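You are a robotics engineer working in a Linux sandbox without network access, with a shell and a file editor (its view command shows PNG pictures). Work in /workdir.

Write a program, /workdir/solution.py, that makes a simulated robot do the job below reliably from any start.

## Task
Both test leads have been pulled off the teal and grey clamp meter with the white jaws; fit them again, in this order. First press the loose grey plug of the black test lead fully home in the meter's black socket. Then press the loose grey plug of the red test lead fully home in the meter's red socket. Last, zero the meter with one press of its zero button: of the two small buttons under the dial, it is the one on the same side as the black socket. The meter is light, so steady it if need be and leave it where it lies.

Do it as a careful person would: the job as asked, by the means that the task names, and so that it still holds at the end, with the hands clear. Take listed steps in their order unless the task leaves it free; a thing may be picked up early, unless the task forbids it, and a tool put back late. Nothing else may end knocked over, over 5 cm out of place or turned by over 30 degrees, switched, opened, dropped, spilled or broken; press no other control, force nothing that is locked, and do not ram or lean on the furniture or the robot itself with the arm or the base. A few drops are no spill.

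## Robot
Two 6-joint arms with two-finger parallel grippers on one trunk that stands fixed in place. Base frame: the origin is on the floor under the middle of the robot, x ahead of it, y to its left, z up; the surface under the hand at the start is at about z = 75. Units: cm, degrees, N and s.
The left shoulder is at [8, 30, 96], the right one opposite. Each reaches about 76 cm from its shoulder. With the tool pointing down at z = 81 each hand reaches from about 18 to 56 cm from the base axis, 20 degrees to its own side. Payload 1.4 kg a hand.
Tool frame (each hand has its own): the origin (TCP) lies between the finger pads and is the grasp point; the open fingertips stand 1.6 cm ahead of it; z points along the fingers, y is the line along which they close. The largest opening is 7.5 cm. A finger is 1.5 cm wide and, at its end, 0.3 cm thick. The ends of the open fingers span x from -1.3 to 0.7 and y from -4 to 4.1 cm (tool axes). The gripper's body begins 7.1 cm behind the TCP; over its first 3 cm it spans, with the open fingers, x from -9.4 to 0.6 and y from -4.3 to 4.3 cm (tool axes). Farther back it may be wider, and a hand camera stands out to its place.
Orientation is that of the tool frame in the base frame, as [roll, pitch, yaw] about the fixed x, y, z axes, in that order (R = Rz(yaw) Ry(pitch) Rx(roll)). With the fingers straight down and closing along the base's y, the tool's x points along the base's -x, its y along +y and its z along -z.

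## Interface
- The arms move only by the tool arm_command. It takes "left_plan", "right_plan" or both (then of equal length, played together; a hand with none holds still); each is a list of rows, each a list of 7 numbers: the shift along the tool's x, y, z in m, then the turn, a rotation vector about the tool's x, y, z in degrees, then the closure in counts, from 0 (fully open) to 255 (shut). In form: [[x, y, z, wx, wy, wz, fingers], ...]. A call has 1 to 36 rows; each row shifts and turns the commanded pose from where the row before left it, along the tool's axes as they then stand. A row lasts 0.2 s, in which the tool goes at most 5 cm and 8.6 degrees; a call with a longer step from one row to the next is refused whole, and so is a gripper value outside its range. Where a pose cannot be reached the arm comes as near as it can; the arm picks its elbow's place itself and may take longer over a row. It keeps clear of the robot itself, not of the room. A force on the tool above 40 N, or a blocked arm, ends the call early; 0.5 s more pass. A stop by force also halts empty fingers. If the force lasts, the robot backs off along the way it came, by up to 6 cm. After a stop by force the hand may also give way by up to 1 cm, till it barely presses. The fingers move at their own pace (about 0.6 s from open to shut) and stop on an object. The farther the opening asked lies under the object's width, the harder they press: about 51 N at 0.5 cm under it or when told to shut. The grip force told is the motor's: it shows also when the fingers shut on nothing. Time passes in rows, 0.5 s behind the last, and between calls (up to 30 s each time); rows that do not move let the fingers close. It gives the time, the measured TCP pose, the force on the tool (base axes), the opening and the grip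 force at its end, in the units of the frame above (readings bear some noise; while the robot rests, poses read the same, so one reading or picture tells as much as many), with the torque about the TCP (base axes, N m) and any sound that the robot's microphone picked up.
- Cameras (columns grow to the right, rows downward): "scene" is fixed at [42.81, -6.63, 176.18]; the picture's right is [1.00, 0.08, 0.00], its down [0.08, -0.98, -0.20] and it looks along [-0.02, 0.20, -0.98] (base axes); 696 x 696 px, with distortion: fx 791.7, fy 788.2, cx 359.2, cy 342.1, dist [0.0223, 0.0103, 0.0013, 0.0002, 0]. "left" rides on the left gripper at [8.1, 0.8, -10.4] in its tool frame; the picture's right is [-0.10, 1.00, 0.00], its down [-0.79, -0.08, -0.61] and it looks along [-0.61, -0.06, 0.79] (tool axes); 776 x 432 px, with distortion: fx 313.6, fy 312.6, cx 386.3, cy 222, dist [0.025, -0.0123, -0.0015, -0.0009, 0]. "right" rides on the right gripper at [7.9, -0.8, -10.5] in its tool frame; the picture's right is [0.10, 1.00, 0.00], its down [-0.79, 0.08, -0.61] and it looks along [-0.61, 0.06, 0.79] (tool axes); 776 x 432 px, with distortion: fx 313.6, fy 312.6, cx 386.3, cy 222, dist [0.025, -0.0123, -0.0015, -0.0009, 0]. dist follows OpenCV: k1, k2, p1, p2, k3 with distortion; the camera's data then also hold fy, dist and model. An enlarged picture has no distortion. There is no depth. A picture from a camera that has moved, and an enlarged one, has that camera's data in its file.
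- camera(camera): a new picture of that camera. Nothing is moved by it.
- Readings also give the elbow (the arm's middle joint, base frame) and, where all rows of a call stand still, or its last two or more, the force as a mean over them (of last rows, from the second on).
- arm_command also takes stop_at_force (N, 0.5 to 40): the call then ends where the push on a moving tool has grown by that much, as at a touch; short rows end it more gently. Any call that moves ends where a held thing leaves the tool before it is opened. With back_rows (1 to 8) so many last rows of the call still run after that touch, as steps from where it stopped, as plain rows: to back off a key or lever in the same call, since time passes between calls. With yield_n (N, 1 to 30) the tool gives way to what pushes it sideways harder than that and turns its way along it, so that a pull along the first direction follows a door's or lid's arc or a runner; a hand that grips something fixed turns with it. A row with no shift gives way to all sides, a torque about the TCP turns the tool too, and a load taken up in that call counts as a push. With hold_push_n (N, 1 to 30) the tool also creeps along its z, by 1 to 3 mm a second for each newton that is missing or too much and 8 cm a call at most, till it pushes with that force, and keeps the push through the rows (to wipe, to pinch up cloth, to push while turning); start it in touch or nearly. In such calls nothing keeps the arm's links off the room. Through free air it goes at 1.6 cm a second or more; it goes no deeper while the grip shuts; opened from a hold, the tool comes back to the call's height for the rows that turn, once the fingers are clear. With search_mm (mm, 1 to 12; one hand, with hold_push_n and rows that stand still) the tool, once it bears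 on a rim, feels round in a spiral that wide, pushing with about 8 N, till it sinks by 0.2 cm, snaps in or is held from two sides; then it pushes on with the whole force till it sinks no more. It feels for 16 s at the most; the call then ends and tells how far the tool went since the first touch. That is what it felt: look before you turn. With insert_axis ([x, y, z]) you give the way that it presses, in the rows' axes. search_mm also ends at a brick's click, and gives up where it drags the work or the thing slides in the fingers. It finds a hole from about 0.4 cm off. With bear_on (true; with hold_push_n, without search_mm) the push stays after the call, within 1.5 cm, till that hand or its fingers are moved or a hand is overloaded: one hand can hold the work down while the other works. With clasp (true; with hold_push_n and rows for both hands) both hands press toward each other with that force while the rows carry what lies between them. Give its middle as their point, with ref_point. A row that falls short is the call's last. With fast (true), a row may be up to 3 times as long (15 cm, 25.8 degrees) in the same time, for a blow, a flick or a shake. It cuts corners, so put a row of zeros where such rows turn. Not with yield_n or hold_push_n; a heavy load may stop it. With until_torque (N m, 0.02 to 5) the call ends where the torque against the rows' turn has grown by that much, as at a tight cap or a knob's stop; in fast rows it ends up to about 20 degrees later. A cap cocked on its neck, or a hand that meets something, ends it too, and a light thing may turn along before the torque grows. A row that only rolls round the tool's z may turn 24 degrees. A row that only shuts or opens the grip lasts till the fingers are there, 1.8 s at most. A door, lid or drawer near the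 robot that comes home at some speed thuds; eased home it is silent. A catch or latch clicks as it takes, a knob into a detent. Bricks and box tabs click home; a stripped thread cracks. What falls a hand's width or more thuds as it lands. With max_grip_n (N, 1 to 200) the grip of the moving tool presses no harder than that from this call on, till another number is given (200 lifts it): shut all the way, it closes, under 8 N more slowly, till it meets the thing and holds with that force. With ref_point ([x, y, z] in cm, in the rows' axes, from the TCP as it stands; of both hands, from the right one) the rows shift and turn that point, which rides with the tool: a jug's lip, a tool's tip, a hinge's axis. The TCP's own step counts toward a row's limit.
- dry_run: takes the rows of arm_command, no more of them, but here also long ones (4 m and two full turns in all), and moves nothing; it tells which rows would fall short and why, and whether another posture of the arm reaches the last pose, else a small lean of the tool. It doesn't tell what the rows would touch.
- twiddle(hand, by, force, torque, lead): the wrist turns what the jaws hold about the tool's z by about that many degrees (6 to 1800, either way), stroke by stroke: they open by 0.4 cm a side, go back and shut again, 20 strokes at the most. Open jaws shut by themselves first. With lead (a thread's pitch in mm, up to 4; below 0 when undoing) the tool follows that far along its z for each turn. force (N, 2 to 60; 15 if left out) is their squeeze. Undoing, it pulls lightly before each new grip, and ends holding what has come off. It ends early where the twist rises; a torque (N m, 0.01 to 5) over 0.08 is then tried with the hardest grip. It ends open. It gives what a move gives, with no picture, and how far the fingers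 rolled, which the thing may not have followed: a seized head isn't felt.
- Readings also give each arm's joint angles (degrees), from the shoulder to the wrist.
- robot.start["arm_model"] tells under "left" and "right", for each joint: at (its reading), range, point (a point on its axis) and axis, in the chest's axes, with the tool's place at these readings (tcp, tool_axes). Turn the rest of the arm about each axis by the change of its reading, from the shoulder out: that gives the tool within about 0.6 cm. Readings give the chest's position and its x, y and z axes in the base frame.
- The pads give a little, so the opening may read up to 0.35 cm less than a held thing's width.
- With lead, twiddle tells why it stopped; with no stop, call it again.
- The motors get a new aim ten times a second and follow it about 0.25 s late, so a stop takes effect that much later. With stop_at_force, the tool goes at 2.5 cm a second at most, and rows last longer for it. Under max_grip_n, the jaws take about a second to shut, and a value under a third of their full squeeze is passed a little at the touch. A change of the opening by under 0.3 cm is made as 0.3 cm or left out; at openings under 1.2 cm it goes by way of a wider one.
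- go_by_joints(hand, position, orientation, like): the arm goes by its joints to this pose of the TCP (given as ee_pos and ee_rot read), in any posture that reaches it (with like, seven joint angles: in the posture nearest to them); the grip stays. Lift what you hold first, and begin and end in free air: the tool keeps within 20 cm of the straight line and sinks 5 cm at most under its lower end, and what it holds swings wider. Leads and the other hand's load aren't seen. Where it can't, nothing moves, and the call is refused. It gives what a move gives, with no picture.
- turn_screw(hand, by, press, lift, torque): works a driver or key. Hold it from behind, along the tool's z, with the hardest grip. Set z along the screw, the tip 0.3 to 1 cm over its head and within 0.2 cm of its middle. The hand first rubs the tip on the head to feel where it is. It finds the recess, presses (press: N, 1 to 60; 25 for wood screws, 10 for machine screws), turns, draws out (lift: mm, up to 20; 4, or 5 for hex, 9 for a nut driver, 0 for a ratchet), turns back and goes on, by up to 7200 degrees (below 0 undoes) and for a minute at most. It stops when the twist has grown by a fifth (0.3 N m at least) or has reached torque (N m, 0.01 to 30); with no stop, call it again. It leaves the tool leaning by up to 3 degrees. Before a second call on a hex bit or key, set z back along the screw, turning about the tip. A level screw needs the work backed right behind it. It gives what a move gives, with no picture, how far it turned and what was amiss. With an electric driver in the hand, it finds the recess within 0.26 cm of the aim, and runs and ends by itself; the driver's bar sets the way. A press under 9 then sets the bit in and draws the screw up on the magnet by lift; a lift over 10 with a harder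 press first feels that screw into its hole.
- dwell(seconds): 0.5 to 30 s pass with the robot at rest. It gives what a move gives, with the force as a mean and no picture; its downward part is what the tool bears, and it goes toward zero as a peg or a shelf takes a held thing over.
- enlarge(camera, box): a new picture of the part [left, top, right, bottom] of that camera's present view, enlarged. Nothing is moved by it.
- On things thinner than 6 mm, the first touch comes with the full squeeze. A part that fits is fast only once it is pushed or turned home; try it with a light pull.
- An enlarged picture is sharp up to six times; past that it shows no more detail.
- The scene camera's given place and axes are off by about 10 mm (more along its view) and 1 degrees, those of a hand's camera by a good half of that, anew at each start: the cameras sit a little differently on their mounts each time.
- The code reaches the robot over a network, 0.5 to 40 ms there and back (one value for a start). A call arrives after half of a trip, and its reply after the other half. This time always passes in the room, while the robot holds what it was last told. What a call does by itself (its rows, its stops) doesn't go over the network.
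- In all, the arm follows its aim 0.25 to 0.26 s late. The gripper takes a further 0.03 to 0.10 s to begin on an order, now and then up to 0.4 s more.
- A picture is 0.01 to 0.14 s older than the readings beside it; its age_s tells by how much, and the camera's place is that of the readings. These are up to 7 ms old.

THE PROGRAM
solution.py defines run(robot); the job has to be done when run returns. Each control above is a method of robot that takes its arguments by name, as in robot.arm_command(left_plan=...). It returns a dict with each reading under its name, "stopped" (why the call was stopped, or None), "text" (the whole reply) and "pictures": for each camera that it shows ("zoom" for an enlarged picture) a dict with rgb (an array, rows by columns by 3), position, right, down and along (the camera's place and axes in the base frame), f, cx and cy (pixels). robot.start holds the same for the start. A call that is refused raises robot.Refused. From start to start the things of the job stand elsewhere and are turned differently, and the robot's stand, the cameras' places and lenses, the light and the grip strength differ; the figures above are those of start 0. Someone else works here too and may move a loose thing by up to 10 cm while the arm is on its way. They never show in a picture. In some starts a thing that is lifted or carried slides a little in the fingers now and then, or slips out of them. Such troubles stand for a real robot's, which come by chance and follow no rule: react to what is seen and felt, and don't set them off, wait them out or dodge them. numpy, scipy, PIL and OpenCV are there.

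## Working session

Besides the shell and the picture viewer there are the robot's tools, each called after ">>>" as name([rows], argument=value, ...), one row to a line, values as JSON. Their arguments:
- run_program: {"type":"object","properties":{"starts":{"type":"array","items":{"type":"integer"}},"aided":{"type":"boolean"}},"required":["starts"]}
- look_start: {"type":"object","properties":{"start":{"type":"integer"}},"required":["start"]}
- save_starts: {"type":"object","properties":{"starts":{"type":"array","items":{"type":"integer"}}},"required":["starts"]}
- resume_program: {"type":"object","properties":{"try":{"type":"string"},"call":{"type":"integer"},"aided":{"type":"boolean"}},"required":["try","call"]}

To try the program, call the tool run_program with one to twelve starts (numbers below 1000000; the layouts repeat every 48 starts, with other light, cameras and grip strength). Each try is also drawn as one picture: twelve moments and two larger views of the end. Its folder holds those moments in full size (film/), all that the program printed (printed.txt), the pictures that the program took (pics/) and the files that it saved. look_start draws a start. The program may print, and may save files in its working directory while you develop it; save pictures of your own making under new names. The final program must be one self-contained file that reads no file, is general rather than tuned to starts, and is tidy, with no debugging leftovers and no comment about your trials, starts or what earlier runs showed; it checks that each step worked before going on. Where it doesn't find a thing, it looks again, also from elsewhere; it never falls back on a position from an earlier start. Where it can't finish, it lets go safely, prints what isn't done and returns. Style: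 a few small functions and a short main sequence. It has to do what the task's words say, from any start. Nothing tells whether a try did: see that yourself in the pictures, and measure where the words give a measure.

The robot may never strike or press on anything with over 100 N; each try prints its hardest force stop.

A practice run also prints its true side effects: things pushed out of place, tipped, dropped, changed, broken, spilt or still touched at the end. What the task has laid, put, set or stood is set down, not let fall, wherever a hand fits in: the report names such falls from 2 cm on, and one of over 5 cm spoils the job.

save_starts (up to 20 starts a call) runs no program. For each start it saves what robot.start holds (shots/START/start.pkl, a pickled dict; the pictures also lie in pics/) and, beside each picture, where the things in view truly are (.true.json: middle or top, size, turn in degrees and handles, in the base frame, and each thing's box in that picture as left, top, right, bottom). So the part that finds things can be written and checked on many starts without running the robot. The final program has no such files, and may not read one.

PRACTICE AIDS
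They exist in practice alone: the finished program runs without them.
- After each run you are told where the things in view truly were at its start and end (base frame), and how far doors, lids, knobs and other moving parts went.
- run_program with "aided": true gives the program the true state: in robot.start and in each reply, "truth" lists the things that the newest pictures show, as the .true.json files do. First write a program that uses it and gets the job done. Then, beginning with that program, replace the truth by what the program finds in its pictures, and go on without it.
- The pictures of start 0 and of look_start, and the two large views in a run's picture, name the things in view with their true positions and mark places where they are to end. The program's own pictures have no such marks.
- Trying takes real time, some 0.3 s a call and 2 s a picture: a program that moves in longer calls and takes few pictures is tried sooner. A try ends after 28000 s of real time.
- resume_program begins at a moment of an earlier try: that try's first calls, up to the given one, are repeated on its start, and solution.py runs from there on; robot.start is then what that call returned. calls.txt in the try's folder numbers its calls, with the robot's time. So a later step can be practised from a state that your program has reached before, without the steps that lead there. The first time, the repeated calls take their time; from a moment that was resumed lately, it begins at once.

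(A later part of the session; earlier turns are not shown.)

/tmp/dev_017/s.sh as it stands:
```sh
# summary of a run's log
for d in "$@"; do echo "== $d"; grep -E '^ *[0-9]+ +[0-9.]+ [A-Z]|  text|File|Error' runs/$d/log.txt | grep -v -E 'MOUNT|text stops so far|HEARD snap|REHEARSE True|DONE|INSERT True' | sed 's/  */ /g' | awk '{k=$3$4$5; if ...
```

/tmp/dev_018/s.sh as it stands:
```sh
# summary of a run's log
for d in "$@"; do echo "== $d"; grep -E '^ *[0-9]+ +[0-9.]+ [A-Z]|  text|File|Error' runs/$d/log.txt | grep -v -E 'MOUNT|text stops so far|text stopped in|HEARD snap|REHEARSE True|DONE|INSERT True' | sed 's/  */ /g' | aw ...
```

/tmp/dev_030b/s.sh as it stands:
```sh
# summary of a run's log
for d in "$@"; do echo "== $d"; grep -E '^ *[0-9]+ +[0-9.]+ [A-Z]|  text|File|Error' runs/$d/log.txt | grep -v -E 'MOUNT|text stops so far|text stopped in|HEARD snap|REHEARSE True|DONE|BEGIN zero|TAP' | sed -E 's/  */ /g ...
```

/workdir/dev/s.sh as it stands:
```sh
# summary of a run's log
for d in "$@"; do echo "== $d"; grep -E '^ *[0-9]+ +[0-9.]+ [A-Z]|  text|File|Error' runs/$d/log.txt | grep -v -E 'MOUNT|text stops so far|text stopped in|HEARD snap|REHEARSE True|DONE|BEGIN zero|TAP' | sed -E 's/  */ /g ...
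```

```bash
cd /workdir; W=230 N=60 sh dev/s.sh 031_start58 031_start93 031_start90 | grep -v -E 'REHEARSE|SURVEY' | sed 's/AGAIN: the plug has to be put down and taken anew.*/LAY/'
```

```text
== 031_start58

22 PLUG black [44.31 22.56 75.03] h148 ease 28 
24 GRASP left lay down [44.21 20.08 74.8 ] h147 cost 53.0 flip 1 h-33 t13 r-2 right 0 | 31 TAKEN 0.97
34 PRINT LAY
57 PLUG black [36.36 14.97 75.5 ] h140 ease 57 
59 GRASP right hand over [37.1 13.86 76.81] h143 cost 39.1 flip 0 h145 t2 r-10 right 0 | 65 TAKEN 0.56 | 68 BEGIN hand_over | 77 TAKEN 0.99 | 85 CARRY yaw 138 sl0 h-42 t46 r1 | 98 PRESS 17 | 103 INSERT True
117 PLUG red [37.83 5.25 75.05] h97 ease 104  CROSSED
119 GRASP left seat [38.11 2.87 74.62] h97 cost 44.1 flip 1 h-84 t48 r-4 right 0 | 127 TAKEN 0.97 | 134 CARRY yaw -42 sl8 h-43 t44 r-0 | 149 PRESS 17 | 152 PRESS 22 | 169 PRESS 17 | 172 PRESS 22
175 STOPPED stopped in row 20 (left hand): the arm was blocked; the commanded pose is now the measured one
175 PRINT AGAIN: the left arm has stopped in row 20 (left hand): the arm was blocked; the commanded pose is now the measured one. | 175 BEGIN lay_down
199 PLUG red [36.49 -1.31 75.53] h154 ease 29 
204 GRASP right hand over [36.96 -3.13 75.96] h156 cost 36.7 flip 1 h-24 t17 r0 right 0 | 212 TAKEN 0.51
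214 PRINT AGAIN: the plug has turned in the fingers. | 215 BEGIN lay_down
237 PLUG red [41.8 -8.77 75.08] h152 ease 36 
239 GRASP left seat [ 42.29 -10.9 74.87] h152 cost 34.6 flip 1 h-29 t42 r3 right 10 | 246 TAKEN 0.97 | 253 CARRY yaw -48 sl8 h-50 t44 r-1
264 PRINT AGAIN: the meter is not where it was. | 264 BEGIN lay_down
288 PLUG red [36.92 -3.24 75.07] h81 ease 123 
290 GRASP left seat [37.25 -5.56 74.85] h81 cost 56.5 flip 1 h-99 t47 r1 right 10 | 298 TAKEN 0.97
346 PRINT AGAIN: the meter does not stay in its place. | 346 BEGIN lay_down
368 PLUG red [41.3 -7.77 75.13] h172 ease 19 
370 GRASP left seat [41.72 -9.9 74.99] h172 cost 42.3 flip 1 h-8 t41 r-8 right 28 | 383 TAKEN 0.97 | 390 CARRY yaw 0 sl0 h-15 t43 r1
395 PRINT AGAIN: the plug has turned in the fingers. | 395 BEGIN lay_down
418 PLUG red [35.89 5.17 75.52] h-178 ease 37 
420 GRASP right hand over [36.05 3.32 76.27] h-176 cost 43.9 flip 1 h4 t9 r0 right 0 | 426 TAKEN 0.57 | 429 BEGIN hand_over | 442 TAKEN 0.97 | 449 CARRY yaw 138 sl0 h-41 t38 r-1 | 462 PRESS 17
462 LATE
== 031_start93

22 PLUG black [32.43 -8.02 75.01] h10 ease -166 
24 GRASP left lay down [ 32.94 -10.32 75.47] h8 cost 39.4 flip 0 h8 t4 r-2 right 0 | 31 TAKEN 0.98
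34 PRINT LAY
58 PLUG black [36.57 4.35 75.53] h-75 ease -82 
60 GRASP left hand over [37.84 2.3 75.71] h-77 cost 26.4 flip 0 h-77 t5 r0 right 0 | 66 TAKEN 0.52
69 STOPPED stopped in row 5 (left hand): the held thing left the tool; the commanded pose is now the measured one
69 PRINT AGAIN: the left arm has stopped in row 5 (left hand): the held thing left the tool; the commanded pose is now the measured one.
88 PLUG black [56.21 10.32 75.49] h-65 ease -149 
88 PRINT AGAIN: no hand can take the plug.
129 PLUG black [55.48 12.82 80.12] h-29 ease 59 
131 PRINT AGAIN: the plug is not where it was.
198 PRINT AGAIN: the black plug is not to be seen.
214 PLUG black [56.22 10.31 75.49] h-64 ease 53 
214 PRINT AGAIN: no hand can take the plug.
279 PRINT AGAIN: the black plug is not to be seen.
344 PRINT AGAIN: the black plug is not to be seen.
409 PRINT AGAIN: the black plug is not to be seen.
409 LATE
== 031_start90

24 PLUG black [37.14 7.25 75.04] h140 ease 68 
26 GRASP right seat [36.43 7.33 75.19] h138 cost 1.4 flip 1 h-42 t27 r7 right 0 | 33 TAKEN 1.01 | 40 CARRY yaw 120 sl0 h29 t24 r1 | 53 PRESS 17 | 58 INSERT True
72 PLUG red [ 34.33 -10.06 75.52] h120 ease 45 
74 GRASP right hand over [ 33.08 -10.81 75.74] h117 cost 38.4 flip 0 h117 t6 r-0 right 0 | 80 TAKEN 0.59 | 83 BEGIN hand_over | 96 TAKEN 0.98 | 104 CARRY yaw -168 sl0 h-78 t42 r-1 | 139 HEARD pop | 139 PRESS 17 | 161 PRESS 17 | 16
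185 PLUG black [52.79 -6.36 75.29] h-148 ease -53 
187 PRINT AGAIN: the plug is not where it was.
201 PLUG black [52.67 -6.27 75.63] h-156 ease -45 
207 GRASP left hand over [50.43 -6.85 80.25] h-157 cost 37.2 flip 1 h23 t42 r-10 right 0 | 215 TAKEN 0.5 | 218 BEGIN hand_over | 229 TAKEN 0.98 | 237 CARRY yaw 108 sl8 h20 t18 r2 | 250 PRESS 17 | 284 PRESS 17 | 303 PRESS 17 | 307 
387 PRINT AGAIN: the plug does not snap home. | 388 BEGIN lay_down
411 PLUG black [34.63 -5.78 75.23] h156 ease -12 
413 GRASP right seat [33.58 -6.57 75.38] h153 cost 49.9 flip 0 h156 t2 r-5 right 28 | 419 TAKEN 1.01 | 426 CARRY yaw -18 sl0 h76 t25 r1 | 439 PRESS 17 | 442 PRESS 22 | 447 INSERT True
```

```bash
cd /workdir; W=230 N=60 sh dev/s.sh 031_start84 031_start76 | grep -v -E 'REHEARSE|SURVEY' | sed 's/AGAIN: the plug has to be put down and taken anew.*/LAY/'; for s in 87 75 60 71 74 77 80; do echo $s clicks $(grep -c 'HEARD.*click' runs/031_start$s/log.txt) $(grep PRINT runs/031_start$s/log.txt | cut -c30-120); done
```

```text
== 031_start84

22 PLUG black [42.91 -5.77 75.18] h-4 ease -130 
24 GRASP left seat [41.75 -5.55 75.87] h-4 cost 12.5 flip 0 h-8 t29 r17 right 10 | 32 TAKEN 0.98 | 39 CARRY yaw 174 sl0 h-95 t46 r-0 | 61 PRESS 17 | 64 PRESS 22 | 69 INSERT True
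83 PLUG red [33.79 -9.69 75.06] h144 ease 32 
85 GRASP right seat [ 33.2 -11.11 75.34] h146 cost 17.1 flip 1 h-34 t30 r-2 right 10 | 93 TAKEN 0.98
100 PRINT AGAIN: the socket is out of reach with this grasp. | 100 BEGIN lay_down
125 PLUG red [ 33.51 -14.03 75.24] h169 ease 15  CROSSED
129 GRASP right lay down [ 32.04 -14.64 75.5 ] h171 cost 69.6 flip 1 h-9 t-5 r0 right 0 | 137 TAKEN 0.54
140 PRINT LAY
163 PLUG red [ 37.33 -14.35 75.14] h-179 ease 3 
165 GRASP right seat [ 35.98 -15.35 74.2 ] h-178 cost 24.0 flip 1 h3 t24 r-8 right 20 | 169 TAKEN 0.98 | 176 CARRY yaw -174 sl8 h88 t29 r6
181 text right hand out of reach, approached as far as the arm can: row 5 (row 5: joint 4 at its end (1 is at the shoulder); short by 1.3 cm and 1.0 degrees)
184 PRINT AGAIN: the meter is not where it was. | 184 BEGIN lay_down
185 STOPPED stopped in row 5 (right hand): the arm was blocked; the commanded pose is now the measured one
185 PRINT While letting go, the right arm has stopped in row 5 (right hand): the arm was blocked; the commanded pose is now the measured one. | 185 BEGIN lay_down
186 STOPPED stopped in row 1 (right hand): the arm was blocked; the commanded pose is now the measured one
186 PRINT While letting go, the right arm has stopped in row 1 (right hand): the arm was blocked; the commanded pose is now the measured one. | 186 BEGIN lay_down
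187 STOPPED stopped in row 1 (right hand): the arm was blocked; the commanded pose is now the measured one
187 PRINT While letting go, the right arm has stopped in row 1 (right hand): the arm was blocked; the commanded pose is now the measured one.
201 PLUG red [ 31.82 -21.96 75.23] h133 ease 56 
203 GRASP right hand over [ 30.76 -22.33 75.93] h136 cost 41.4 flip 0 h136 t2 r-0 right 0 | 212 TAKEN 0.54 | 215 BEGIN hand_over
215 PRINT AGAIN: the hands cannot meet. | 216 BEGIN lay_down
240 PLUG red [ 34.7 -20.21 75.1 ] h161 ease 29 
242 PRINT AGAIN: the plug is not where it was.
254 PLUG red [ 34.7 -20.21 75.1 ] h161 ease 29 
256 PRINT AGAIN: the plug is not where it was.
268 PLUG red [ 34.7 -20.21 75.1 ] h161 ease 29 
270 PRINT AGAIN: the plug is not where it was.
282 PLUG red [ 34.7 -20.21 75.1 ] h161 ease 29  CROSSED
284 PRINT AGAIN: the plug is not where it was.
296 PLUG red [ 34.7 -20.21 75.1 ] h161 ease 29  CROSSED
298 GRASP left seat [ 33.38 -19.98 76.17] h161 cost 48.3 flip 1 h-19 t36 r1 right 10 | 308 TAKEN 0.94 | 315 CARRY yaw 12 sl4 h-93 t34 r-0 | 358 PRESS 17 | 363 INSERT True
== 031_start76

28 PLUG black [ 26.18 -10.75 75.22] h-176 free 7 ease 2 lacks 25 
32 GRASP right seat [ 27.14 -11.33 75.79] h-178 cost 20.5 flip 0 h166 t10 r25 right 0 | 39 TAKEN 0.98 | 41 BEGIN draw_lead | 62 CARRY yaw 144 sl0 h-42 t39 r-4 | 90 PRESS 17 | 93 PRESS 22 | 96 PRESS 26 | 113 PRESS 17 | 116 PRESS 22
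253 PRINT AGAIN: the plug does not snap home. | 253 BEGIN lay_down
281 PLUG black [40.16 -7.5 75.23] h-46 ease -39 
283 GRASP left seat [41.52 -9.63 76.52] h-45 cost 8.3 flip 0 h-33 t14 r-30 right 0 | 295 TAKEN 0.97 | 302 CARRY yaw 84 sl0 h-104 t39 r6 | 318 PRESS 17 | 323 INSERT True
336 PLUG red [ 32.39 -18.67 75.03] h55 free 17 ease -121 lacks 1 
338 GRASP right seat [ 33.03 -18.91 75.09] h52 cost 9.7 flip 0 h52 t13 r0 right 0 | 344 TAKEN 0.98 | 346 BEGIN draw_lead
370 PRINT AGAIN: the hand does not come to its place. | 373 BEGIN lay_down
424 PLUG red [ 36.03 -19.62 75.03] h40 free 17 ease -98 lacks -0 
426 GRASP right seat [ 36.84 -19.82 74.89] h37 cost 16.2 flip 0 h37 t25 r2 right 0 | 432 TAKEN 0.98 | 439 CARRY yaw 168 sl0 h-17 t31 r-1 | 449 PRESS 17 | 454 INSERT True
87 clicks 1
75 clicks 1
60 clicks 1
71 clicks 1
74 clicks 1
77 clicks 1
80 clicks 1
```

```bash
cd /workdir; awk '$1>=34 && $1<=90' runs/031_start93/log.txt | grep -v -E 'nudge|settle' | cut -c1-200 | head -70
```

```text
 34  53.8   move l 5 [36.68 -5.65 84.07] h8 t4 r-1 lag [-0.22  0.03  0.8 ] F [ 8.1 -9.  -1.1] gap 0.98 lee13
 34  53.8 PRINT Starting this step again: the plug has to be put down and taken anew.
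 35  55.4   move r 3 [ 25.08 -45.02  94.02] h-35 t15 r-0 lag [-0.08  0.02 -0.02] F [ 0.3 -0.6 -0.2] gap 7.5 lee15
 35  55.4 BEGIN lay_down
 36  56.5   move l 2 [36.64 -5.64 85.61] h8 t4 r-1 lag [-0.18  0.02  0.97] F [-4.2  3.1 -3.6] gap 0.98 lee11
 37  60.8   move l 18 [38.79  1.6  85.08] h-81 t5 r0 lag [-0.28  0.1   0.7 ] F [ 8.  -8.2 -1.4] gap 0.98 lee21
 38  63.3   move l 10 [38.42  1.62 80.05] h-82 t6 r0 lag [-0.19  0.17 -0.58] F [-0.7 -0.2  1.7] gap 0.98 lee30
 39  64.4   move l 3 [38.4   1.67 79.42] h-82 t6 r0 lag [-0.17  0.12 -0.55] F [-0.3 -0.5  1.6] gap 0.98 lee30
 40  65.6   move l 3 [38.37  1.72 78.79] h-82 t6 r0 lag [-0.14  0.07 -0.53] F [0.  0.  1.6] gap 0.98 lee31
 41  66.7   move l 3 [38.38  1.71 78.17] h-82 t6 r0 lag [-0.15  0.08 -0.52] F [-0.8  0.   1.3] gap 0.98 lee31
 42  67.8   move l 3 [38.32  1.77 77.49] h-82 t5 r0 lag [-0.09  0.02 -0.45] F [-1.1  0.4  1.4] gap 0.98 lee31
 43  69.0   move l 3 [38.33  1.76 77.44] h-82 t6 r0 lag [-0.1   0.03 -1.  ] F [-1.5 -0.1  3.4] gap 0.98 lee32
 43  69.0 DONE lay_down
 44  70.3   move l 3 [38.38  1.77 77.05] h-82 t5 r0 lag [-0.15  0.02 -0.61] F [-2.1  0.6  1. ] gap 1.78 lee32
 45  71.8   move l 5 [37.99  2.18 80.55] h-82 t4 r-1 lag [ 0.24 -0.39  0.89] F [ 1.9 -1.7 -2.4] gap 1.78 lee28
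 46  72.8   move l 2 [37.94  2.22 83.06] h-82 t4 r-1 lag [ 0.29 -0.43  0.88] F [-1.6  0.7 -1.7] gap 1.78 lee25
 47  74.3   move l 3 [38.11  1.99 83.34] h-82 t4 r-1 lag [ 0.12 -0.2   0.6 ] F [ 2.4 -2.  -1.7] gap 7.5 lee25
 48  78.3   move l 17 [25.01 44.95 93.99] h34 t14 r-0 lag [-0.01  0.05  0.01] F [3.  1.6 1.9] gap 7.5 lee15
 49  78.3  fit scene meter [51.59 -6.17 78.48] z[0.02 0.02 1.  ] h81 0.97 438 moved [-2.98  0.83  0.38] 12
 49  78.3 SURVEY [51.71 -6.27 78.1 ] z[0.02 0.02 1.  ] h81 [] False
 56  78.3  fit scene black [36.52  4.4  75.89] z[-0.97 -0.25  0.08] h-75 0.97 183 moved [0.15 0.06 0.89] 27
 58  78.3 PLUG black [36.57  4.35 75.53] z[-0.97 -0.25  0.08] h-75 anchor [-1.39  3.25] free inf ease -82 lacks -inf spots 105
 59 100.5   move l 17 [36.3   0.2  83.65] h-76 t9 r-10 lag [-0.2  -0.4  -0.24] F [-6.8  7.2 -0.6] gap 1.9 lee21
 60 100.5  fit left black [37.84  2.3  75.71] z[-0.97 -0.23 -0.01] h-77 0.96 150 moved [ 0.76  0.24 -0.28] 7
 60 100.5 GRASP left hand over [37.84  2.3  75.71] z[-0.97 -0.23 -0.01] h-77 cost 26.4 flip 0 h-77 t5 r0 right 0
 61 111.8   move l 10 [36.06 -1.36 79.28] h-77 t5 r0 lag [-0.15  0.15 -0.46] F [ 0.7 -1.   0.6] gap 1.9 lee28
 62 111.8  fit left black [37.71  2.41 75.74] z[-0.97 -0.24 -0.01] h-76 0.92 145 moved [-0.13  0.11  0.03] 1
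 63 114.3   move l 9 [36.   -0.57 79.11] h-77 t6 r-1 lag [-0.12  0.07 -0.42] F [-3.7  3.3  0.9] gap 1.9 lee30
 64 114.3  fit left black [37.69  2.5  75.83] z[-0.97 -0.24 -0.02] h-76 0.93 143 moved [-0.01  0.09  0.09] 1
 65 116.9   move l 10 [36.06 -0.64 76.91] h-77 t6 r-1 lag [-0.19  0.15 -0.68] F [-0.4  0.   1.3] gap 1.9 lee31
 66 118.2   move l 3 [36.03 -0.62 76.79] h-77 t6 r-1 lag [-0.16  0.13 -0.56] F [ 0.7 -1.5  1.9] gap 0.52 lee31
 66 118.2 TAKEN 0.52
 67 119.4   move l 3 [36.18 -1.11 79.22] h-77 t5 r-1 lag [-0.03 -0.54  0.27] F [ 1.4 -0.3 -1.9] gap 0.52 lee26
 68 119.4  fit left black [37.88  2.08 78.18] z[-0.97 -0.23 -0.01] h-77 0.91 100 moved [0.03 0.03 0.02] 2
 69 121.5 STOPPED stopped in row 5 (left hand): the held thing left the tool; the commanded pose is now the measured one
 69 121.5   text stopped in row 5 (left hand): the held thing left the tool; the commanded pose is now the measured one
 69 121.5 PRINT Starting this step again: the left arm has stopped in row 5 (left hand): the held thing left the tool; the commanded pose is now the measured one.
 70 123.1   move l 5 [39.63 -2.98 89.35] h-76 t7 r-0 lag [ 0.03  0.06 -0.28] F [-6.   6.4 -0.9] gap 0.0 lee3
 71 124.8   move l 3 [39.6  -3.03 89.37] h-76 t7 r-0 lag [ 0.06  0.11 -0.3 ] F [ 1.6 -1.6  1.6] gap 7.49 lee3
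 72 129.0   move l 18 [25.24 44.9  94.22] h34 t15 r-0 lag [-0.24  0.1  -0.22] F [2.8 1.4 1.3] gap 7.49 lee15
 73 129.0  fit scene meter [51.6  -6.17 78.47] z[0.02 0.02 1.  ] h81 0.97 467 moved [-0.11  0.1   0.37] 0
 73 129.0 SURVEY [51.71 -6.27 78.1 ] z[0.02 0.02 1.  ] h81 [] False
 80 129.0  fit scene black [ 38.41 -30.29  70.01] z[-0.21  0.69  0.69] h14 0.32 57 moved [ 0.14 -1.43 -4.99] 14
 81 129.0  fit scene black [ 41.48 -28.48  73.47] z[-0.04  0.79  0.61] h-176 0.42 74 moved [ 0.19 -0.87 -1.53] 13
 82 129.0  fit scene black [54.82  9.55 65.26] z[-0.1   0.68  0.72] h66 0.41 72 moved [ 2.09 -4.   -9.74] 174
 83 129.0  fit scene black [ 50.45 -30.13  66.19] z[-0.    0.5   0.86] h-173 0.34 55 moved [ 1.87 -4.47 -8.81] 13
 84 129.0  fit scene black [58.14 -1.07 73.71] z[-0.94  0.24  0.22] h75 0.23 42 moved [ 0.96 -0.34 -1.29] 17
 85 129.0  fit scene black [53.77 14.07 80.23] z[-0.11 -0.48  0.87] h-68 0.37 65 moved [-1.95  0.92  5.23] 26
 86 129.0  fit scene black [58.32  9.81 69.24] z[-0.08 -0.97  0.22] h-65 0.65 69 moved [ 2.26 -0.58 -5.76] 21
 88 129.0 PLUG black [56.21 10.32 75.49] z[-0.08 -0.97  0.22] h-65 anchor [0.72 3.04] free inf ease -149 lacks -inf spots 117
 88 129.0 PRINT Starting this step again: no hand can take the plug.
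 89 129.0  fit scene meter [51.6  -6.17 78.47] z[0.02 0.02 1.  ] h81 0.97 467 moved [-0.11  0.1   0.37] 0
 89 129.0 SURVEY [51.71 -6.27 78.1 ] z[0.02 0.02 1.  ] h81 [] False
```

View /workdir/runs/031_start93/film.png

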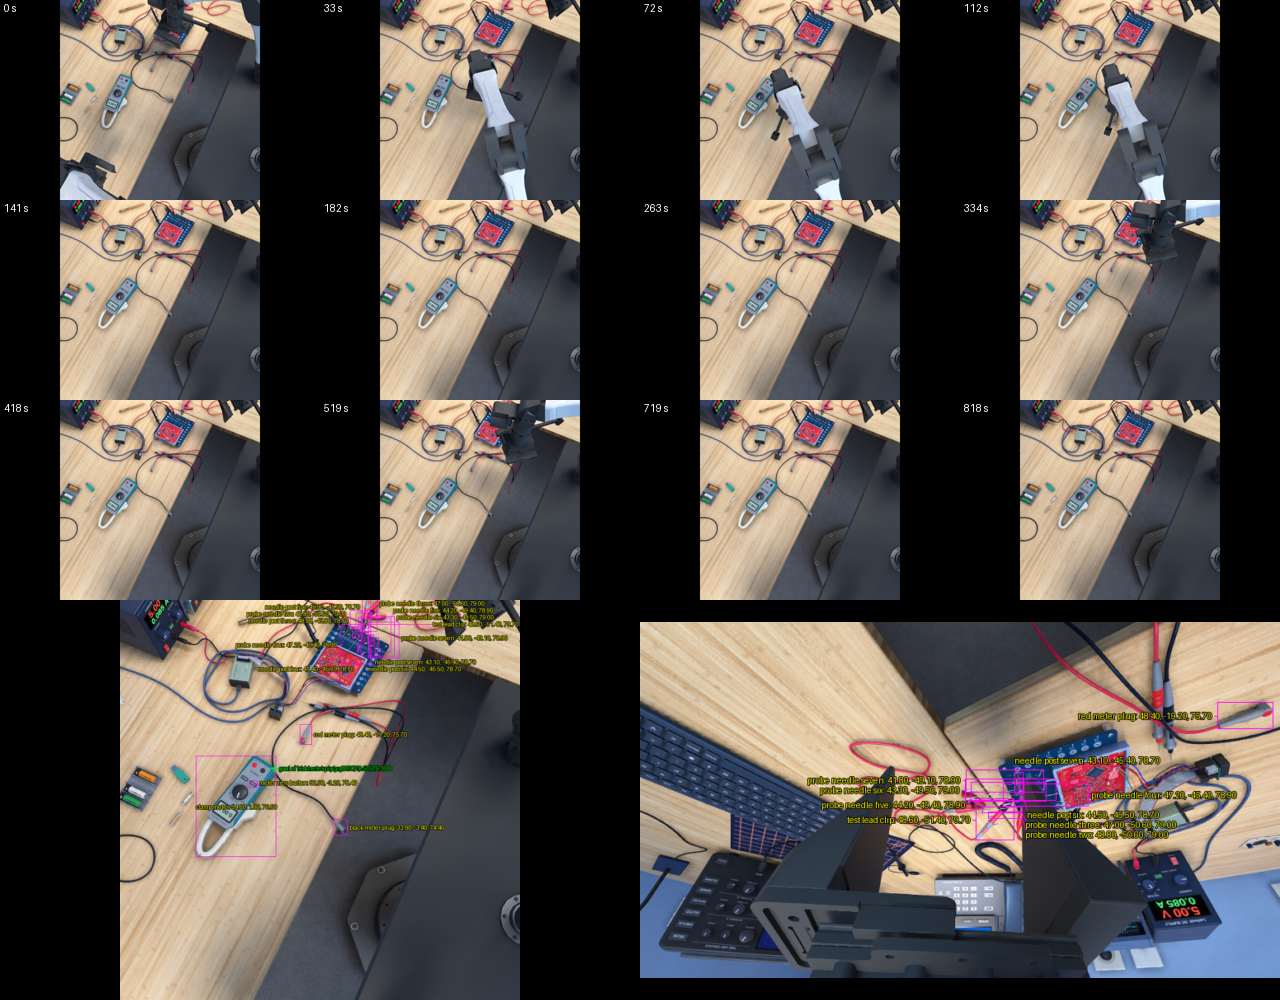

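```bash
cd /workdir; awk '$1>=104 && $1<=176' runs/031_start90/log.txt | grep -v -E 'fit right red|fit left red' | sed -E 's/  +/ /g; s/ moved.*//' | cut -c1-150 | head -120
```

```text
104 154.6 CARRY yaw -168 sl0 h-78 t42 r-1
104 154.6 settle [ 1.23 -2.69 -1.8 ] 3.2
105 159.0 move l 10 [54.72 -4.88 82.51] h-77 t41 r3 lag [ 0.13 0. -0.48] F [-5.5 3.2 0.2] gap 0.98 lee10
107 159.0 fit left meter [53.92 -5.73 78.51] z[-0.04 -0.01 1. ] h93 0.94 390
107 159.0 base [-0.06 0.07 1.94]
107 159.0 nudge [ 0.09 0.17 -1.07]
108 160.6 move l 4 [54.9 -4.9 81.88] h-77 t41 r3 lag [ 0.04 0.19 -0.94] F [-0.2 -0.2 2.8] gap 0.98 lee10
110 160.6 fit left meter [53.88 -5.79 78.46] z[-0.04 -0.01 1. ] h93 0.93 426
110 160.6 base [-0.07 -0.11 1.33]
110 160.6 nudge [-0.11 0.16 -0.46]
111 162.1 move l 3 [54.85 -4.68 81.04] h-77 t41 r3 lag [-0.01 0.13 -0.57] F [ 4.2 -2.8 1.5] gap 0.98 lee11
113 162.1 fit left meter [53.94 -6. 78.46] z[-0.04 -0.02 1. ] h93 0.75 282
113 162.1 base [0.37 0.02 0.49]
113 162.1 settle [-0.05 -0.31 1.52] 1.4
114 165.1 move l 10 [54.64 -4.7 82.3 ] h-76 t42 r3 lag [ 0.15 -0.13 -0.31] F [-3.7 2.6 0.5] gap 0.98 lee11
116 165.1 fit left meter [53.98 -5.89 78.49] z[-0.04 -0.01 1. ] h93 0.84 339
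116 165.1 base [0.25 0.17 1.75]
116 165.1 nudge [ 0.21 -0.14 -0.87]
117 166.6 move l 3 [54.9 -4.94 81.57] h-76 t42 r3 lag [ 0.09 -0.03 -0.46] F [-4.9 3.1 0.9] gap 0.98 lee11
119 166.6 fit left meter [53.92 -5.96 78.47] z[-0.04 -0.02 1. ] h93 0.81 358
119 166.6 base [ 0.07 -0.1 1.05]
119 166.6 nudge [-0.06 0.03 -1.32]
120 168.7 move l 6 [55.18 -5.16 80.94] h-76 t43 r3 lag [-0.25 0.22 -1.17] F [-0.1 -0.3 2.3] gap 0.98 lee12
122 168.7 fit left meter [53.88 -6.04 78.44] z[-0.04 -0.02 1. ] h93 0.79 396
122 168.7 base [-0.1 -0.41 0.48]
123 171.4 move l 4 [54.89 -4.9 81.08] h-77 t42 r3 lag [ 0.04 -0.04 0.69] F [ 0.8 -1.4 0.1] gap 0.98 lee11
123 171.4 settle [-0.15 -0.22 1.39] 0.5
124 174.0 move l 10 [54.72 -5.15 83.64] h-76 t42 r3 lag [ 0.07 -0.01 -0.48] F [-0.4 0.3 0.5] gap 0.98 lee10
126 174.0 fit left meter [54.02 -5.96 78.52] z[-0.04 -0.01 1. ] h93 0.88 309
126 174.0 base [-0.09 0.14 3.05]
126 174.0 nudge [ 0.18 0.12 -1.04]
127 175.7 move l 4 [54.87 -5.08 82.9 ] h-76 t42 r3 lag [ 0.1 0.03 -0.79] F [-0.3 -0.1 0.7] gap 0.98 lee10
129 175.7 fit left meter [53.99 -5.99 78.51] z[-0.04 -0.01 1. ] h93 0.90 353
129 175.7 base [-0.01 -0.05 2.33]
129 175.7 nudge [ 0.01 0.04 -1.48]
130 177.4 move l 4 [54.97 -5.07 81.43] h-76 t42 r3 lag [ 0.01 0.07 -0.82] F [-0.8 -0.5 1.8] gap 0.98 lee11
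132 177.4 fit left meter [53.93 -6.1 78.47] z[-0.04 -0.02 1. ] h93 0.83 370
132 177.4 base [ 0.1 -0.17 0.9 ]
132 177.4 nudge [-0.16 -0.1 -0.05]
133 178.9 move l 2 [54.8 -5.19 81.27] h-76 t42 r2 lag [ 0.03 0.1 -0.71] F [-4.6 0.9 0.6] gap 0.98 lee11
135 178.9 fit left meter [53.91 -6.1 78.47] z[-0.04 -0.02 1. ] h93 0.81 367
135 178.9 base [-0.04 0.02 0.73]
135 178.9 nudge [ 0.06 0.07 -1.02]
136 181.0 move l 5 [54.97 -5.33 80.92] h-76 t43 r2 lag [-0.08 0.31 -1.39] F [-3.2 0.7 2.7] gap 0.98 lee11
138 181.0 fit left meter [53.92 -6.16 78.41] z[-0.04 -0.02 1. ] h93 0.79 391
138 181.0 base [-0.13 -0.16 0.47]
139 188.7 HEARD pop
139 188.7 move l 33 [54.34 -5.43 80.66] h-77 t43 r1 lag [0.63 0.1 0.26] F [-10.6 4.9 0.3] gap 0.98 lee11
139 188.7 PRESS 17
141 188.7 fit left meter [54.13 -6.07 78.49] z[-0.04 -0.02 1. ] h93 0.78 394
141 188.7 base [-0.33 0.77 0.17]
142 190.8 move l 4 [54.48 -5.38 81.89] h-77 t42 r1 lag [0.49 0.05 1.03] F [ 7.5 -4. -0.2] gap 0.98 lee10
142 190.8 settle [0.44 0.73 0.8 ] 1.9
143 193.2 move l 9 [55.09 -4.74 83.77] h-75 t42 r3 lag [ 0.25 0.12 -0.04] F [ 3.7 -2.5 0.5] gap 0.98 lee11
145 193.2 fit left meter [54.25 -5.88 78.57] z[-0.04 -0.01 1. ] h93 0.94 323
145 193.2 base [ 0.21 -0.07 3.15]
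145 193.2 nudge [-0.1 0.27 -1. ]
146 194.8 move l 4 [55.08 -4.38 82.8 ] h-75 t42 r4 lag [ 0.16 0.04 -0.08] F [ 1.4 -1.5 0.5] gap 0.98 lee13
148 194.8 fit left meter [54.22 -5.9 78.55] z[-0.04 -0.01 1. ] h93 0.91 346
148 194.8 base [ 0.55 -0.14 2.2 ]
148 194.8 nudge [-0.13 -0.06 -1.2 ]
149 196.5 move l 4 [55.17 -4.49 82.28] h-75 t43 r4 lag [-0.05 0.09 -0.78] F [-5.4 2.9 1.5] gap 0.98 lee13
151 196.5 fit left meter [54.16 -5.96 78.48] z[-0.04 -0.01 1. ] h93 0.89 342
151 196.5 base [ 0.49 -0.21 1.72]
151 196.5 nudge [-0.23 -0.02 -0.73]
152 197.9 move l 3 [54.95 -4.49 81.41] h-75 t43 r4 lag [-0.05 0.08 -0.65] F [ 0.6 -0.7 1.7] gap 0.98 lee14
154 197.9 fit left meter [54.11 -6.09 78.5 ] z[-0.04 -0.01 1. ] h93 0.81 289
154 197.9 base [ 0.62 -0.02 0.89]
154 197.9 nudge [-0.06 -0.15 -0. ]
155 199.3 move l 2 [54.84 -4.62 81.4 ] h-76 t43 r3 lag [ 0.01 0.07 -0.65] F [-9.1 4.1 1.2] gap 0.98 lee14
157 199.3 fit left meter [54.11 -6.09 78.47] z[-0.04 -0.01 1. ] h93 0.81 292
157 199.3 base [0.5 0.06 0.9 ]
157 199.3 nudge [ 0.05 -0.01 -1.04]
158 201.1 move l 5 [55.07 -4.79 80.93] h-76 t44 r4 lag [-0.17 0.23 -1.23] F [ 2.7 -1.2 2.6] gap 0.98 lee15
160 201.1 fit left meter [54.26 -6.11 78.46] z[-0.04 -0.02 1. ] h94 0.83 301
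160 201.1 base [0.34 0.02 0.48]
161 209.2 HEARD snap
161 209.2 move l 33 [54.99 -4.73 80.82] h-75 t44 r3 lag [ 0.08 -0.06 0.11] F [ 5.1 -2.9 -0.1] gap 0.98 lee14
161 209.2 PRESS 17
163 209.2 fit left meter [54.14 -6.11 78.52] z[-0.04 -0.02 1. ] h94 0.84 291
163 209.2 base [0.45 0.02 0.28]
164 211.4 move l 3 [55. -4.72 80.8 ] h-75 t44 r3 lag [ 0.07 -0.07 0.13] F [ 3.8 -0.9 -0.3] gap 1.76 lee14
165 213.0 move l 5 [54.67 -4.68 84.71] h-76 t43 r3 lag [ 0.21 -0.22 1.22] F [-2.9 0.2 -2. ] gap 1.76 lee11
166 213.9 move l 2 [54.68 -4.66 86.6 ] h-76 t43 r3 lag [ 0.12 -0.29 1.41] F [-0.1 0.2 -2.7] gap 1.76 lee10
166 213.9 INSERT True
167 215.5 move l 3 [54.69 -4.75 86.8 ] h-76 t43 r3 lag [ 0.11 -0.2 1.21] F [ 0.9 -0.2 -1.9] gap 7.48 lee10
168 218.4 move l 12 [36.95 13.26 93.14] h-14 t19 r-42 lag [-0.15 -0.11 0.17] F [ 4.9 -1.2 0.1] gap 7.48 lee36
169 221.4 move l 12 [25.4 45.11 94.02] h35 t15 r-0 lag [-0.4 -0.11 -0.02] F [3.2 1.9 0.3] gap 7.48 lee15
170 223.0 move r 3 [ 25.21 -45.06 94.01] h-35 t15 r0 lag [-0.21 0.06 -0.01] F [ 1.3 -0.7 -0.5] gap 7.5 lee15
171 223.0 fit scene meter [55.09 -5.04 78.15] z[ 0.01 -0. 1. ] h93 0.86 415
172 223.0 fit scene black [55.15 -5.69 74.69] z[ 0.16 -0.15 0.98] h-179 0.22 35
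172 223.0 fit scene black [53.92 -4.94 78.26] z[ 0.02 -0.08 1. ] h-144 0.08 15
173 223.0 fit scene black [51.95 -5.92 77.98] z[ 0.09 -0.64 0.76] h-149 0.78 147
174 223.0 fit scene red [55.85 -4.72 79.39] z[ 0. -0. 1.] h-77 0.94 178
174 223.0 SURVEY [55.11 -5.05 78.1 ] z[ 0.01 -0. 1. ] h93 ['red'] False
```

```bash
cd /workdir; cat dev/show.py | head -30; python3 dev/show.py 031_start90 103 112 120 128 135 141
```

```text
exec(open('/workdir/dev/dbg.py').read())
def getview(l):
    p=dict(l['pic']); p['rgb']=cv2.imdecode(p['rgb'],1)
    v=View(p,l['cast'],l['fix']); v.hidden=list(l['hidden']); v.riders=l.get('riders',[]); v.raw=p['rgb']
    return v
def logof(run): return pickle.load(open(glob.glob(f'/workdir/runs/{run}/log.pkl')[0],'rb'))
def views(run): return {l['n']:l for l in logof(run) if l['tag']=='view'}
def picture(l,marks=True):
    v=getview(l); im=np.ascontiguousarray(v.raw[...,::-1])
    if marks:
        for kind,pose,*_ in l['fits']:
            draw(v,pose,meter_model if kind=='meter' else finger_model(l['gap']) if kind=='finger' else plug_model(kind,True),im)
        for h in v.hidden: cv2.polylines(im,[np.round(h).astype(np.int32)],True,(255,200,0),1)
    return im
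if __name__=='__main__' and len(sys.argv)>1:
    raw='-r' in sys.argv; args=[a for a in sys.argv[1:] if a!='-r']; ims=[]; labs=[]
    for a in args:
        if not a.isdigit(): run=a; V=views(a); continue
        n=min(V,key=lambda k:abs(k-int(a))); ims.append(picture(V[n],not raw)); labs.append(f'{run} {n}')
    c=2 if len(ims)<=4 else 3
    sheet(ims,c,776 if c==2 else 600,'a',labs)
```

View /workdir/viz/a.png

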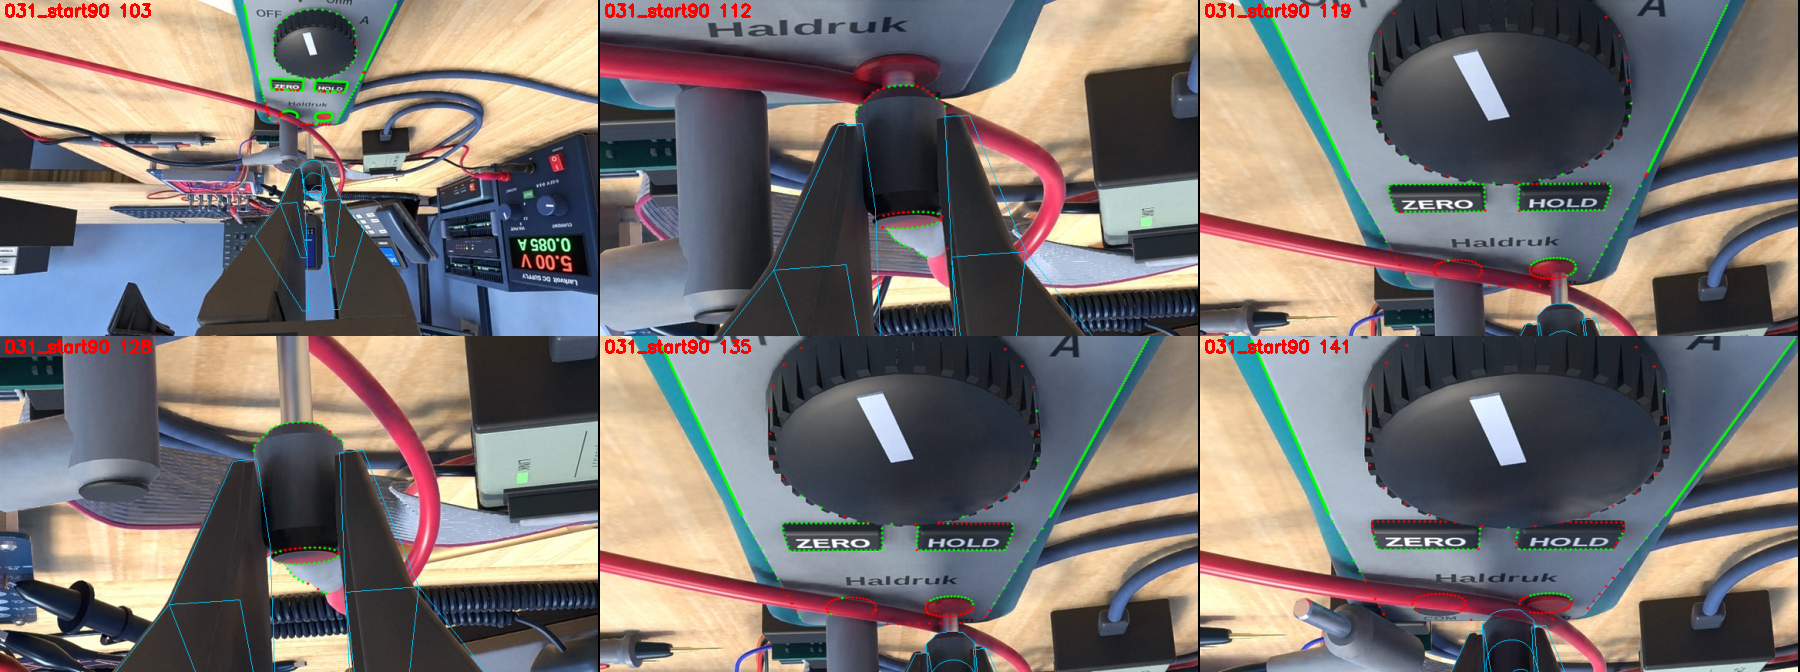

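```bash
cd /workdir; awk '$1>=62 && $1<=125' runs/031_start76/log.txt | grep -E 'base|PRESS|CARRY|move' | sed -E 's/  +/ /g; s/ moved.*//; s/ gap.*lee/ lee/' | cut -c1-150 | head -50;  awk '$1>=134 && $1<=175' runs/031_start58/log.txt | grep -E 'base|PRESS|CARRY|move ' | sed -E 's/  +/ /g; s/ moved.*//; s/ gap.*lee/ lee/' | cut -c1-150 | tail -22
```

```text
 62 119.2 fit right black [39.83 0.32 83.45] z[ 0.02 -0.02 1. ] h-40 0.54 43
 62 119.2 fit right black [39.84 0.31 83.46] z[-0.04 0.03 1. ] h-34 0.68 42
 62 119.2 CARRY yaw 144 sl0 h-42 t39 r-4
 63 123.9 move r 10 [43.87 -2.17 83.32] h-45 t36 r-3 lag [ 0.12 -0.21 -0.31] F [-2.5 -3.3 0. ] lee17
 64 123.9 fit right black [43.02 -1.7 80.8 ] z[-0.02 -0.02 1. ] h-36 0.52 40
 64 123.9 fit right black [43.16 -1.84 80.74] z[-0.13 0.08 0.99] h-39 0.53 46
 65 123.9 fit right meter [42.58 -0.26 78.58] z[-0. -0.02 1. ] h179 0.79 229
 65 123.9 base [-0.47 0.41 2.24]
 66 127.0 move r 9 [43.47 -1.71 83.24] h-45 t36 r-3 lag [ 0.04 -0.2 -0.44] F [-0.2 -1.4 0.9] lee15
 67 127.0 fit right black [42.64 -1.23 80.71] z[-0. -0.02 1. ] h-37 0.50 39
 67 127.0 fit right black [42.72 -1.31 80.65] z[ 0.02 -0.03 1. ] h-37 0.53 42
 68 127.0 fit right meter [42.5 -0.22 78.59] z[-0. -0.01 1. ] h179 0.77 235
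 68 127.0 base [-0.12 -0.02 2.15]
 69 129.3 move r 4 [43.41 -1.59 82.01] h-46 t36 r-3 lag [-0.08 -0.26 -0.48] F [-0.9 -2.8 0.8] lee16
 70 129.3 fit right black [42.49 -1.08 79.5 ] z[ 0.01 -0.05 1. ] h-44 0.54 51
 70 129.3 fit right black [42.66 -1.24 79.37] z[ 0.06 -0.08 1. ] h-45 0.61 48
 71 129.3 fit right meter [42.45 -0.26 78.57] z[-0. -0.01 1. ] h179 0.68 242
 71 129.3 base [-0.06 -0.18 0.94]
 72 132.5 move r 9 [43.14 -1.53 83. ] h-39 t38 r-5 lag [ 0.07 -0.23 -0.34] F [-1.5 -2.6 0.9] lee19
 73 132.5 fit right black [42.32 -1.28 80.64] z[-0.02 0.03 1. ] h-31 0.47 33
 73 132.5 fit right black [42.26 -1.23 80.45] z[-0.01 0.01 1. ] h-27 0.75 42
 74 132.5 fit right meter [42.51 -0.23 78.57] z[-0. -0.02 1. ] h179 0.77 257
 74 132.5 base [ 0.22 -0.01 1.89]
 75 135.8 move r 9 [43.28 -1.59 83.17] h-49 t37 r-4 lag [ 0.04 -0.33 -0.37] F [-2.4 -3.1 -0.2] lee11
 76 135.8 fit right black [42.48 -1.14 80.63] z[-0.01 -0.02 1. ] h-38 0.47 43
 76 135.8 fit right black [42.35 -1. 80.72] z[-0.01 -0.01 1. ] h-44 0.53 47
 76 135.8 fit right black [42.35 -1.01 80.7 ] z[ 0.03 -0.06 1. ] h-39 0.61 44
 77 135.8 fit right meter [42.48 -0.36 78.61] z[-0. -0.01 1. ] h179 0.75 239
 77 135.8 base [ 0.11 -0.36 2.1 ]
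 78 138.8 move r 4 [43.22 -1.85 81.97] h-49 t37 r-4 lag [ 0.11 -0.29 -0.32] F [-1.5 -0.9 0.3] lee13
 79 138.8 fit right black [42.45 -1.37 79.43] z[ 0.03 -0.05 1. ] h-41 0.58 45
 79 138.8 fit right black [42.48 -1.4 79.39] z[ 0.12 -0.14 0.98] h-40 0.75 43
 80 138.8 fit right meter [42.51 -0.37 78.6 ] z[-0. -0.01 1. ] h179 0.69 241
 80 138.8 base [0.01 0.03 0.8 ]
 81 141.9 move r 9 [42.94 -1.39 83.46] h-47 t48 r-3 lag [-0.01 -0.27 -0.46] F [ 0.5 -0.7 1.4] lee11
 82 141.9 fit right black [42.46 -1.26 80.77] z[-0. -0.02 1. ] h-37 0.55 30
 82 141.9 fit right black [42.33 -1.13 80.83] z[-0.05 0.01 1. ] h-33 0.72 42
 83 141.9 fit right meter [42.47 -0.3 78.63] z[-0.01 -0.01 1. ] h179 0.69 216
 83 141.9 base [ 0.11 -0.18 2.22]
 84 143.9 move r 4 [42.84 -1.52 82.04] h-46 t48 r-3 lag [ 0.13 -0.34 -0.45] F [ 0.1 -0.6 1.6] lee14
 85 143.9 fit right black [42.28 -1.32 79.41] z[-0.06 0.02 1. ] h-34 0.62 35
 85 143.9 fit right black [42.31 -1.35 79.41] z[-0.11 0.08 0.99] h-41 0.58 44
 86 143.9 fit right meter [42.5 -0.32 78.64] z[-0.01 -0.02 1. ] h179 0.75 277
 86 143.9 base [0.19 0. 0.78]
 87 146.5 move r 5 [42.96 -1.55 81.56] h-46 t49 r-3 lag [ 0.15 -0.33 -1.1 ] F [-1.6 -2.2 3.4] lee14
 88 146.5 fit right black [42.45 -1.32 78.93] z[-0.08 0.03 1. ] h-34 0.63 35
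 88 146.5 fit right black [42.58 -1.46 78.91] z[-0.17 0.13 0.98] h-31 0.54 44
 89 146.5 fit right meter [42.64 -0.4 78.6 ] z[-0.01 -0.02 1. ] h179 0.79 281
 89 146.5 base [ 0.18 -0.07 0.35]
 90 154.4 move r 33 [42.87 -1.4 81.64] h-46 t50 r-3 lag [ 0.09 -0.15 -0.08] F [-2.1 -1.8 0.9] lee14
148 236.3 base [-0.14 -0.05 0.38]
149 245.4 move l 33 [64.28 3.16 79.67] h-42 t45 r0 lag [ 0.01 0.09 -0.06] F [-8.5 3.8 -0.5] lee8
149 245.4 PRESS 17
151 245.4 base [-0.15 0.05 0.37]
152 254.5 move l 33 [64.17 3.25 79.72] h-42 t45 r0 lag [ 0.11 -0.09 -0.05] F [ 6.2 -1.9 0. ] lee9
152 254.5 PRESS 22
154 254.5 base [-0.06 -0.21 0.38]
155 256.8 move l 4 [63.96 3.26 80.76] h-42 t44 r0 lag [ 0.32 -0.1 0.91] F [-4.7 1.5 -2.2] lee8
156 259.1 move l 9 [64.43 2.69 83.01] h-43 t43 r2 lag [ 0.08 0.17 -0.72] F [-1.2 -0.2 1.1] lee3
158 259.1 base [-0.32 0.49 3.7 ]
159 261.3 move l 5 [64.14 3.19 81.49] h-43 t42 r2 lag [ 0.02 0.18 -0.88] F [ 1.1 -0.5 1.2] lee4
162 261.3 base [-0.03 -0.02 2.17]
163 265.7 move l 4 [64.14 3.24 80.51] h-43 t42 r2 lag [-0.04 0.13 -1.23] F [-0.2 -0.5 2.3] lee5
165 265.7 base [-0.07 -0.06 1.17]
166 269.3 move l 6 [64.22 3.21 79.65] h-44 t43 r2 lag [-0.24 0.13 -1.85] F [-2.3 0.5 4.4] lee6
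168 269.3 base [-0.13 -0.04 0.37]
169 278.2 move l 33 [64.17 3.14 79.68] h-44 t43 r2 lag [ 0.05 0.07 -0.03] F [-10.6 4.6 0.6] lee6
169 278.2 PRESS 17
171 278.2 base [-0.09 -0.03 0.35]
172 287.2 move l 33 [64.11 3.2 79.71] h-43 t43 r2 lag [ 0.06 -0.06 -0.03] F [-4.1 1.6 1.1] lee6
172 287.2 PRESS 22
174 287.2 base [-0.07 -0.15 0.36]
```

```bash
cd /workdir; python3 dev/show.py 031_start76 61 89 88 031_start58 133 148 147
```

```text
(no output)
```

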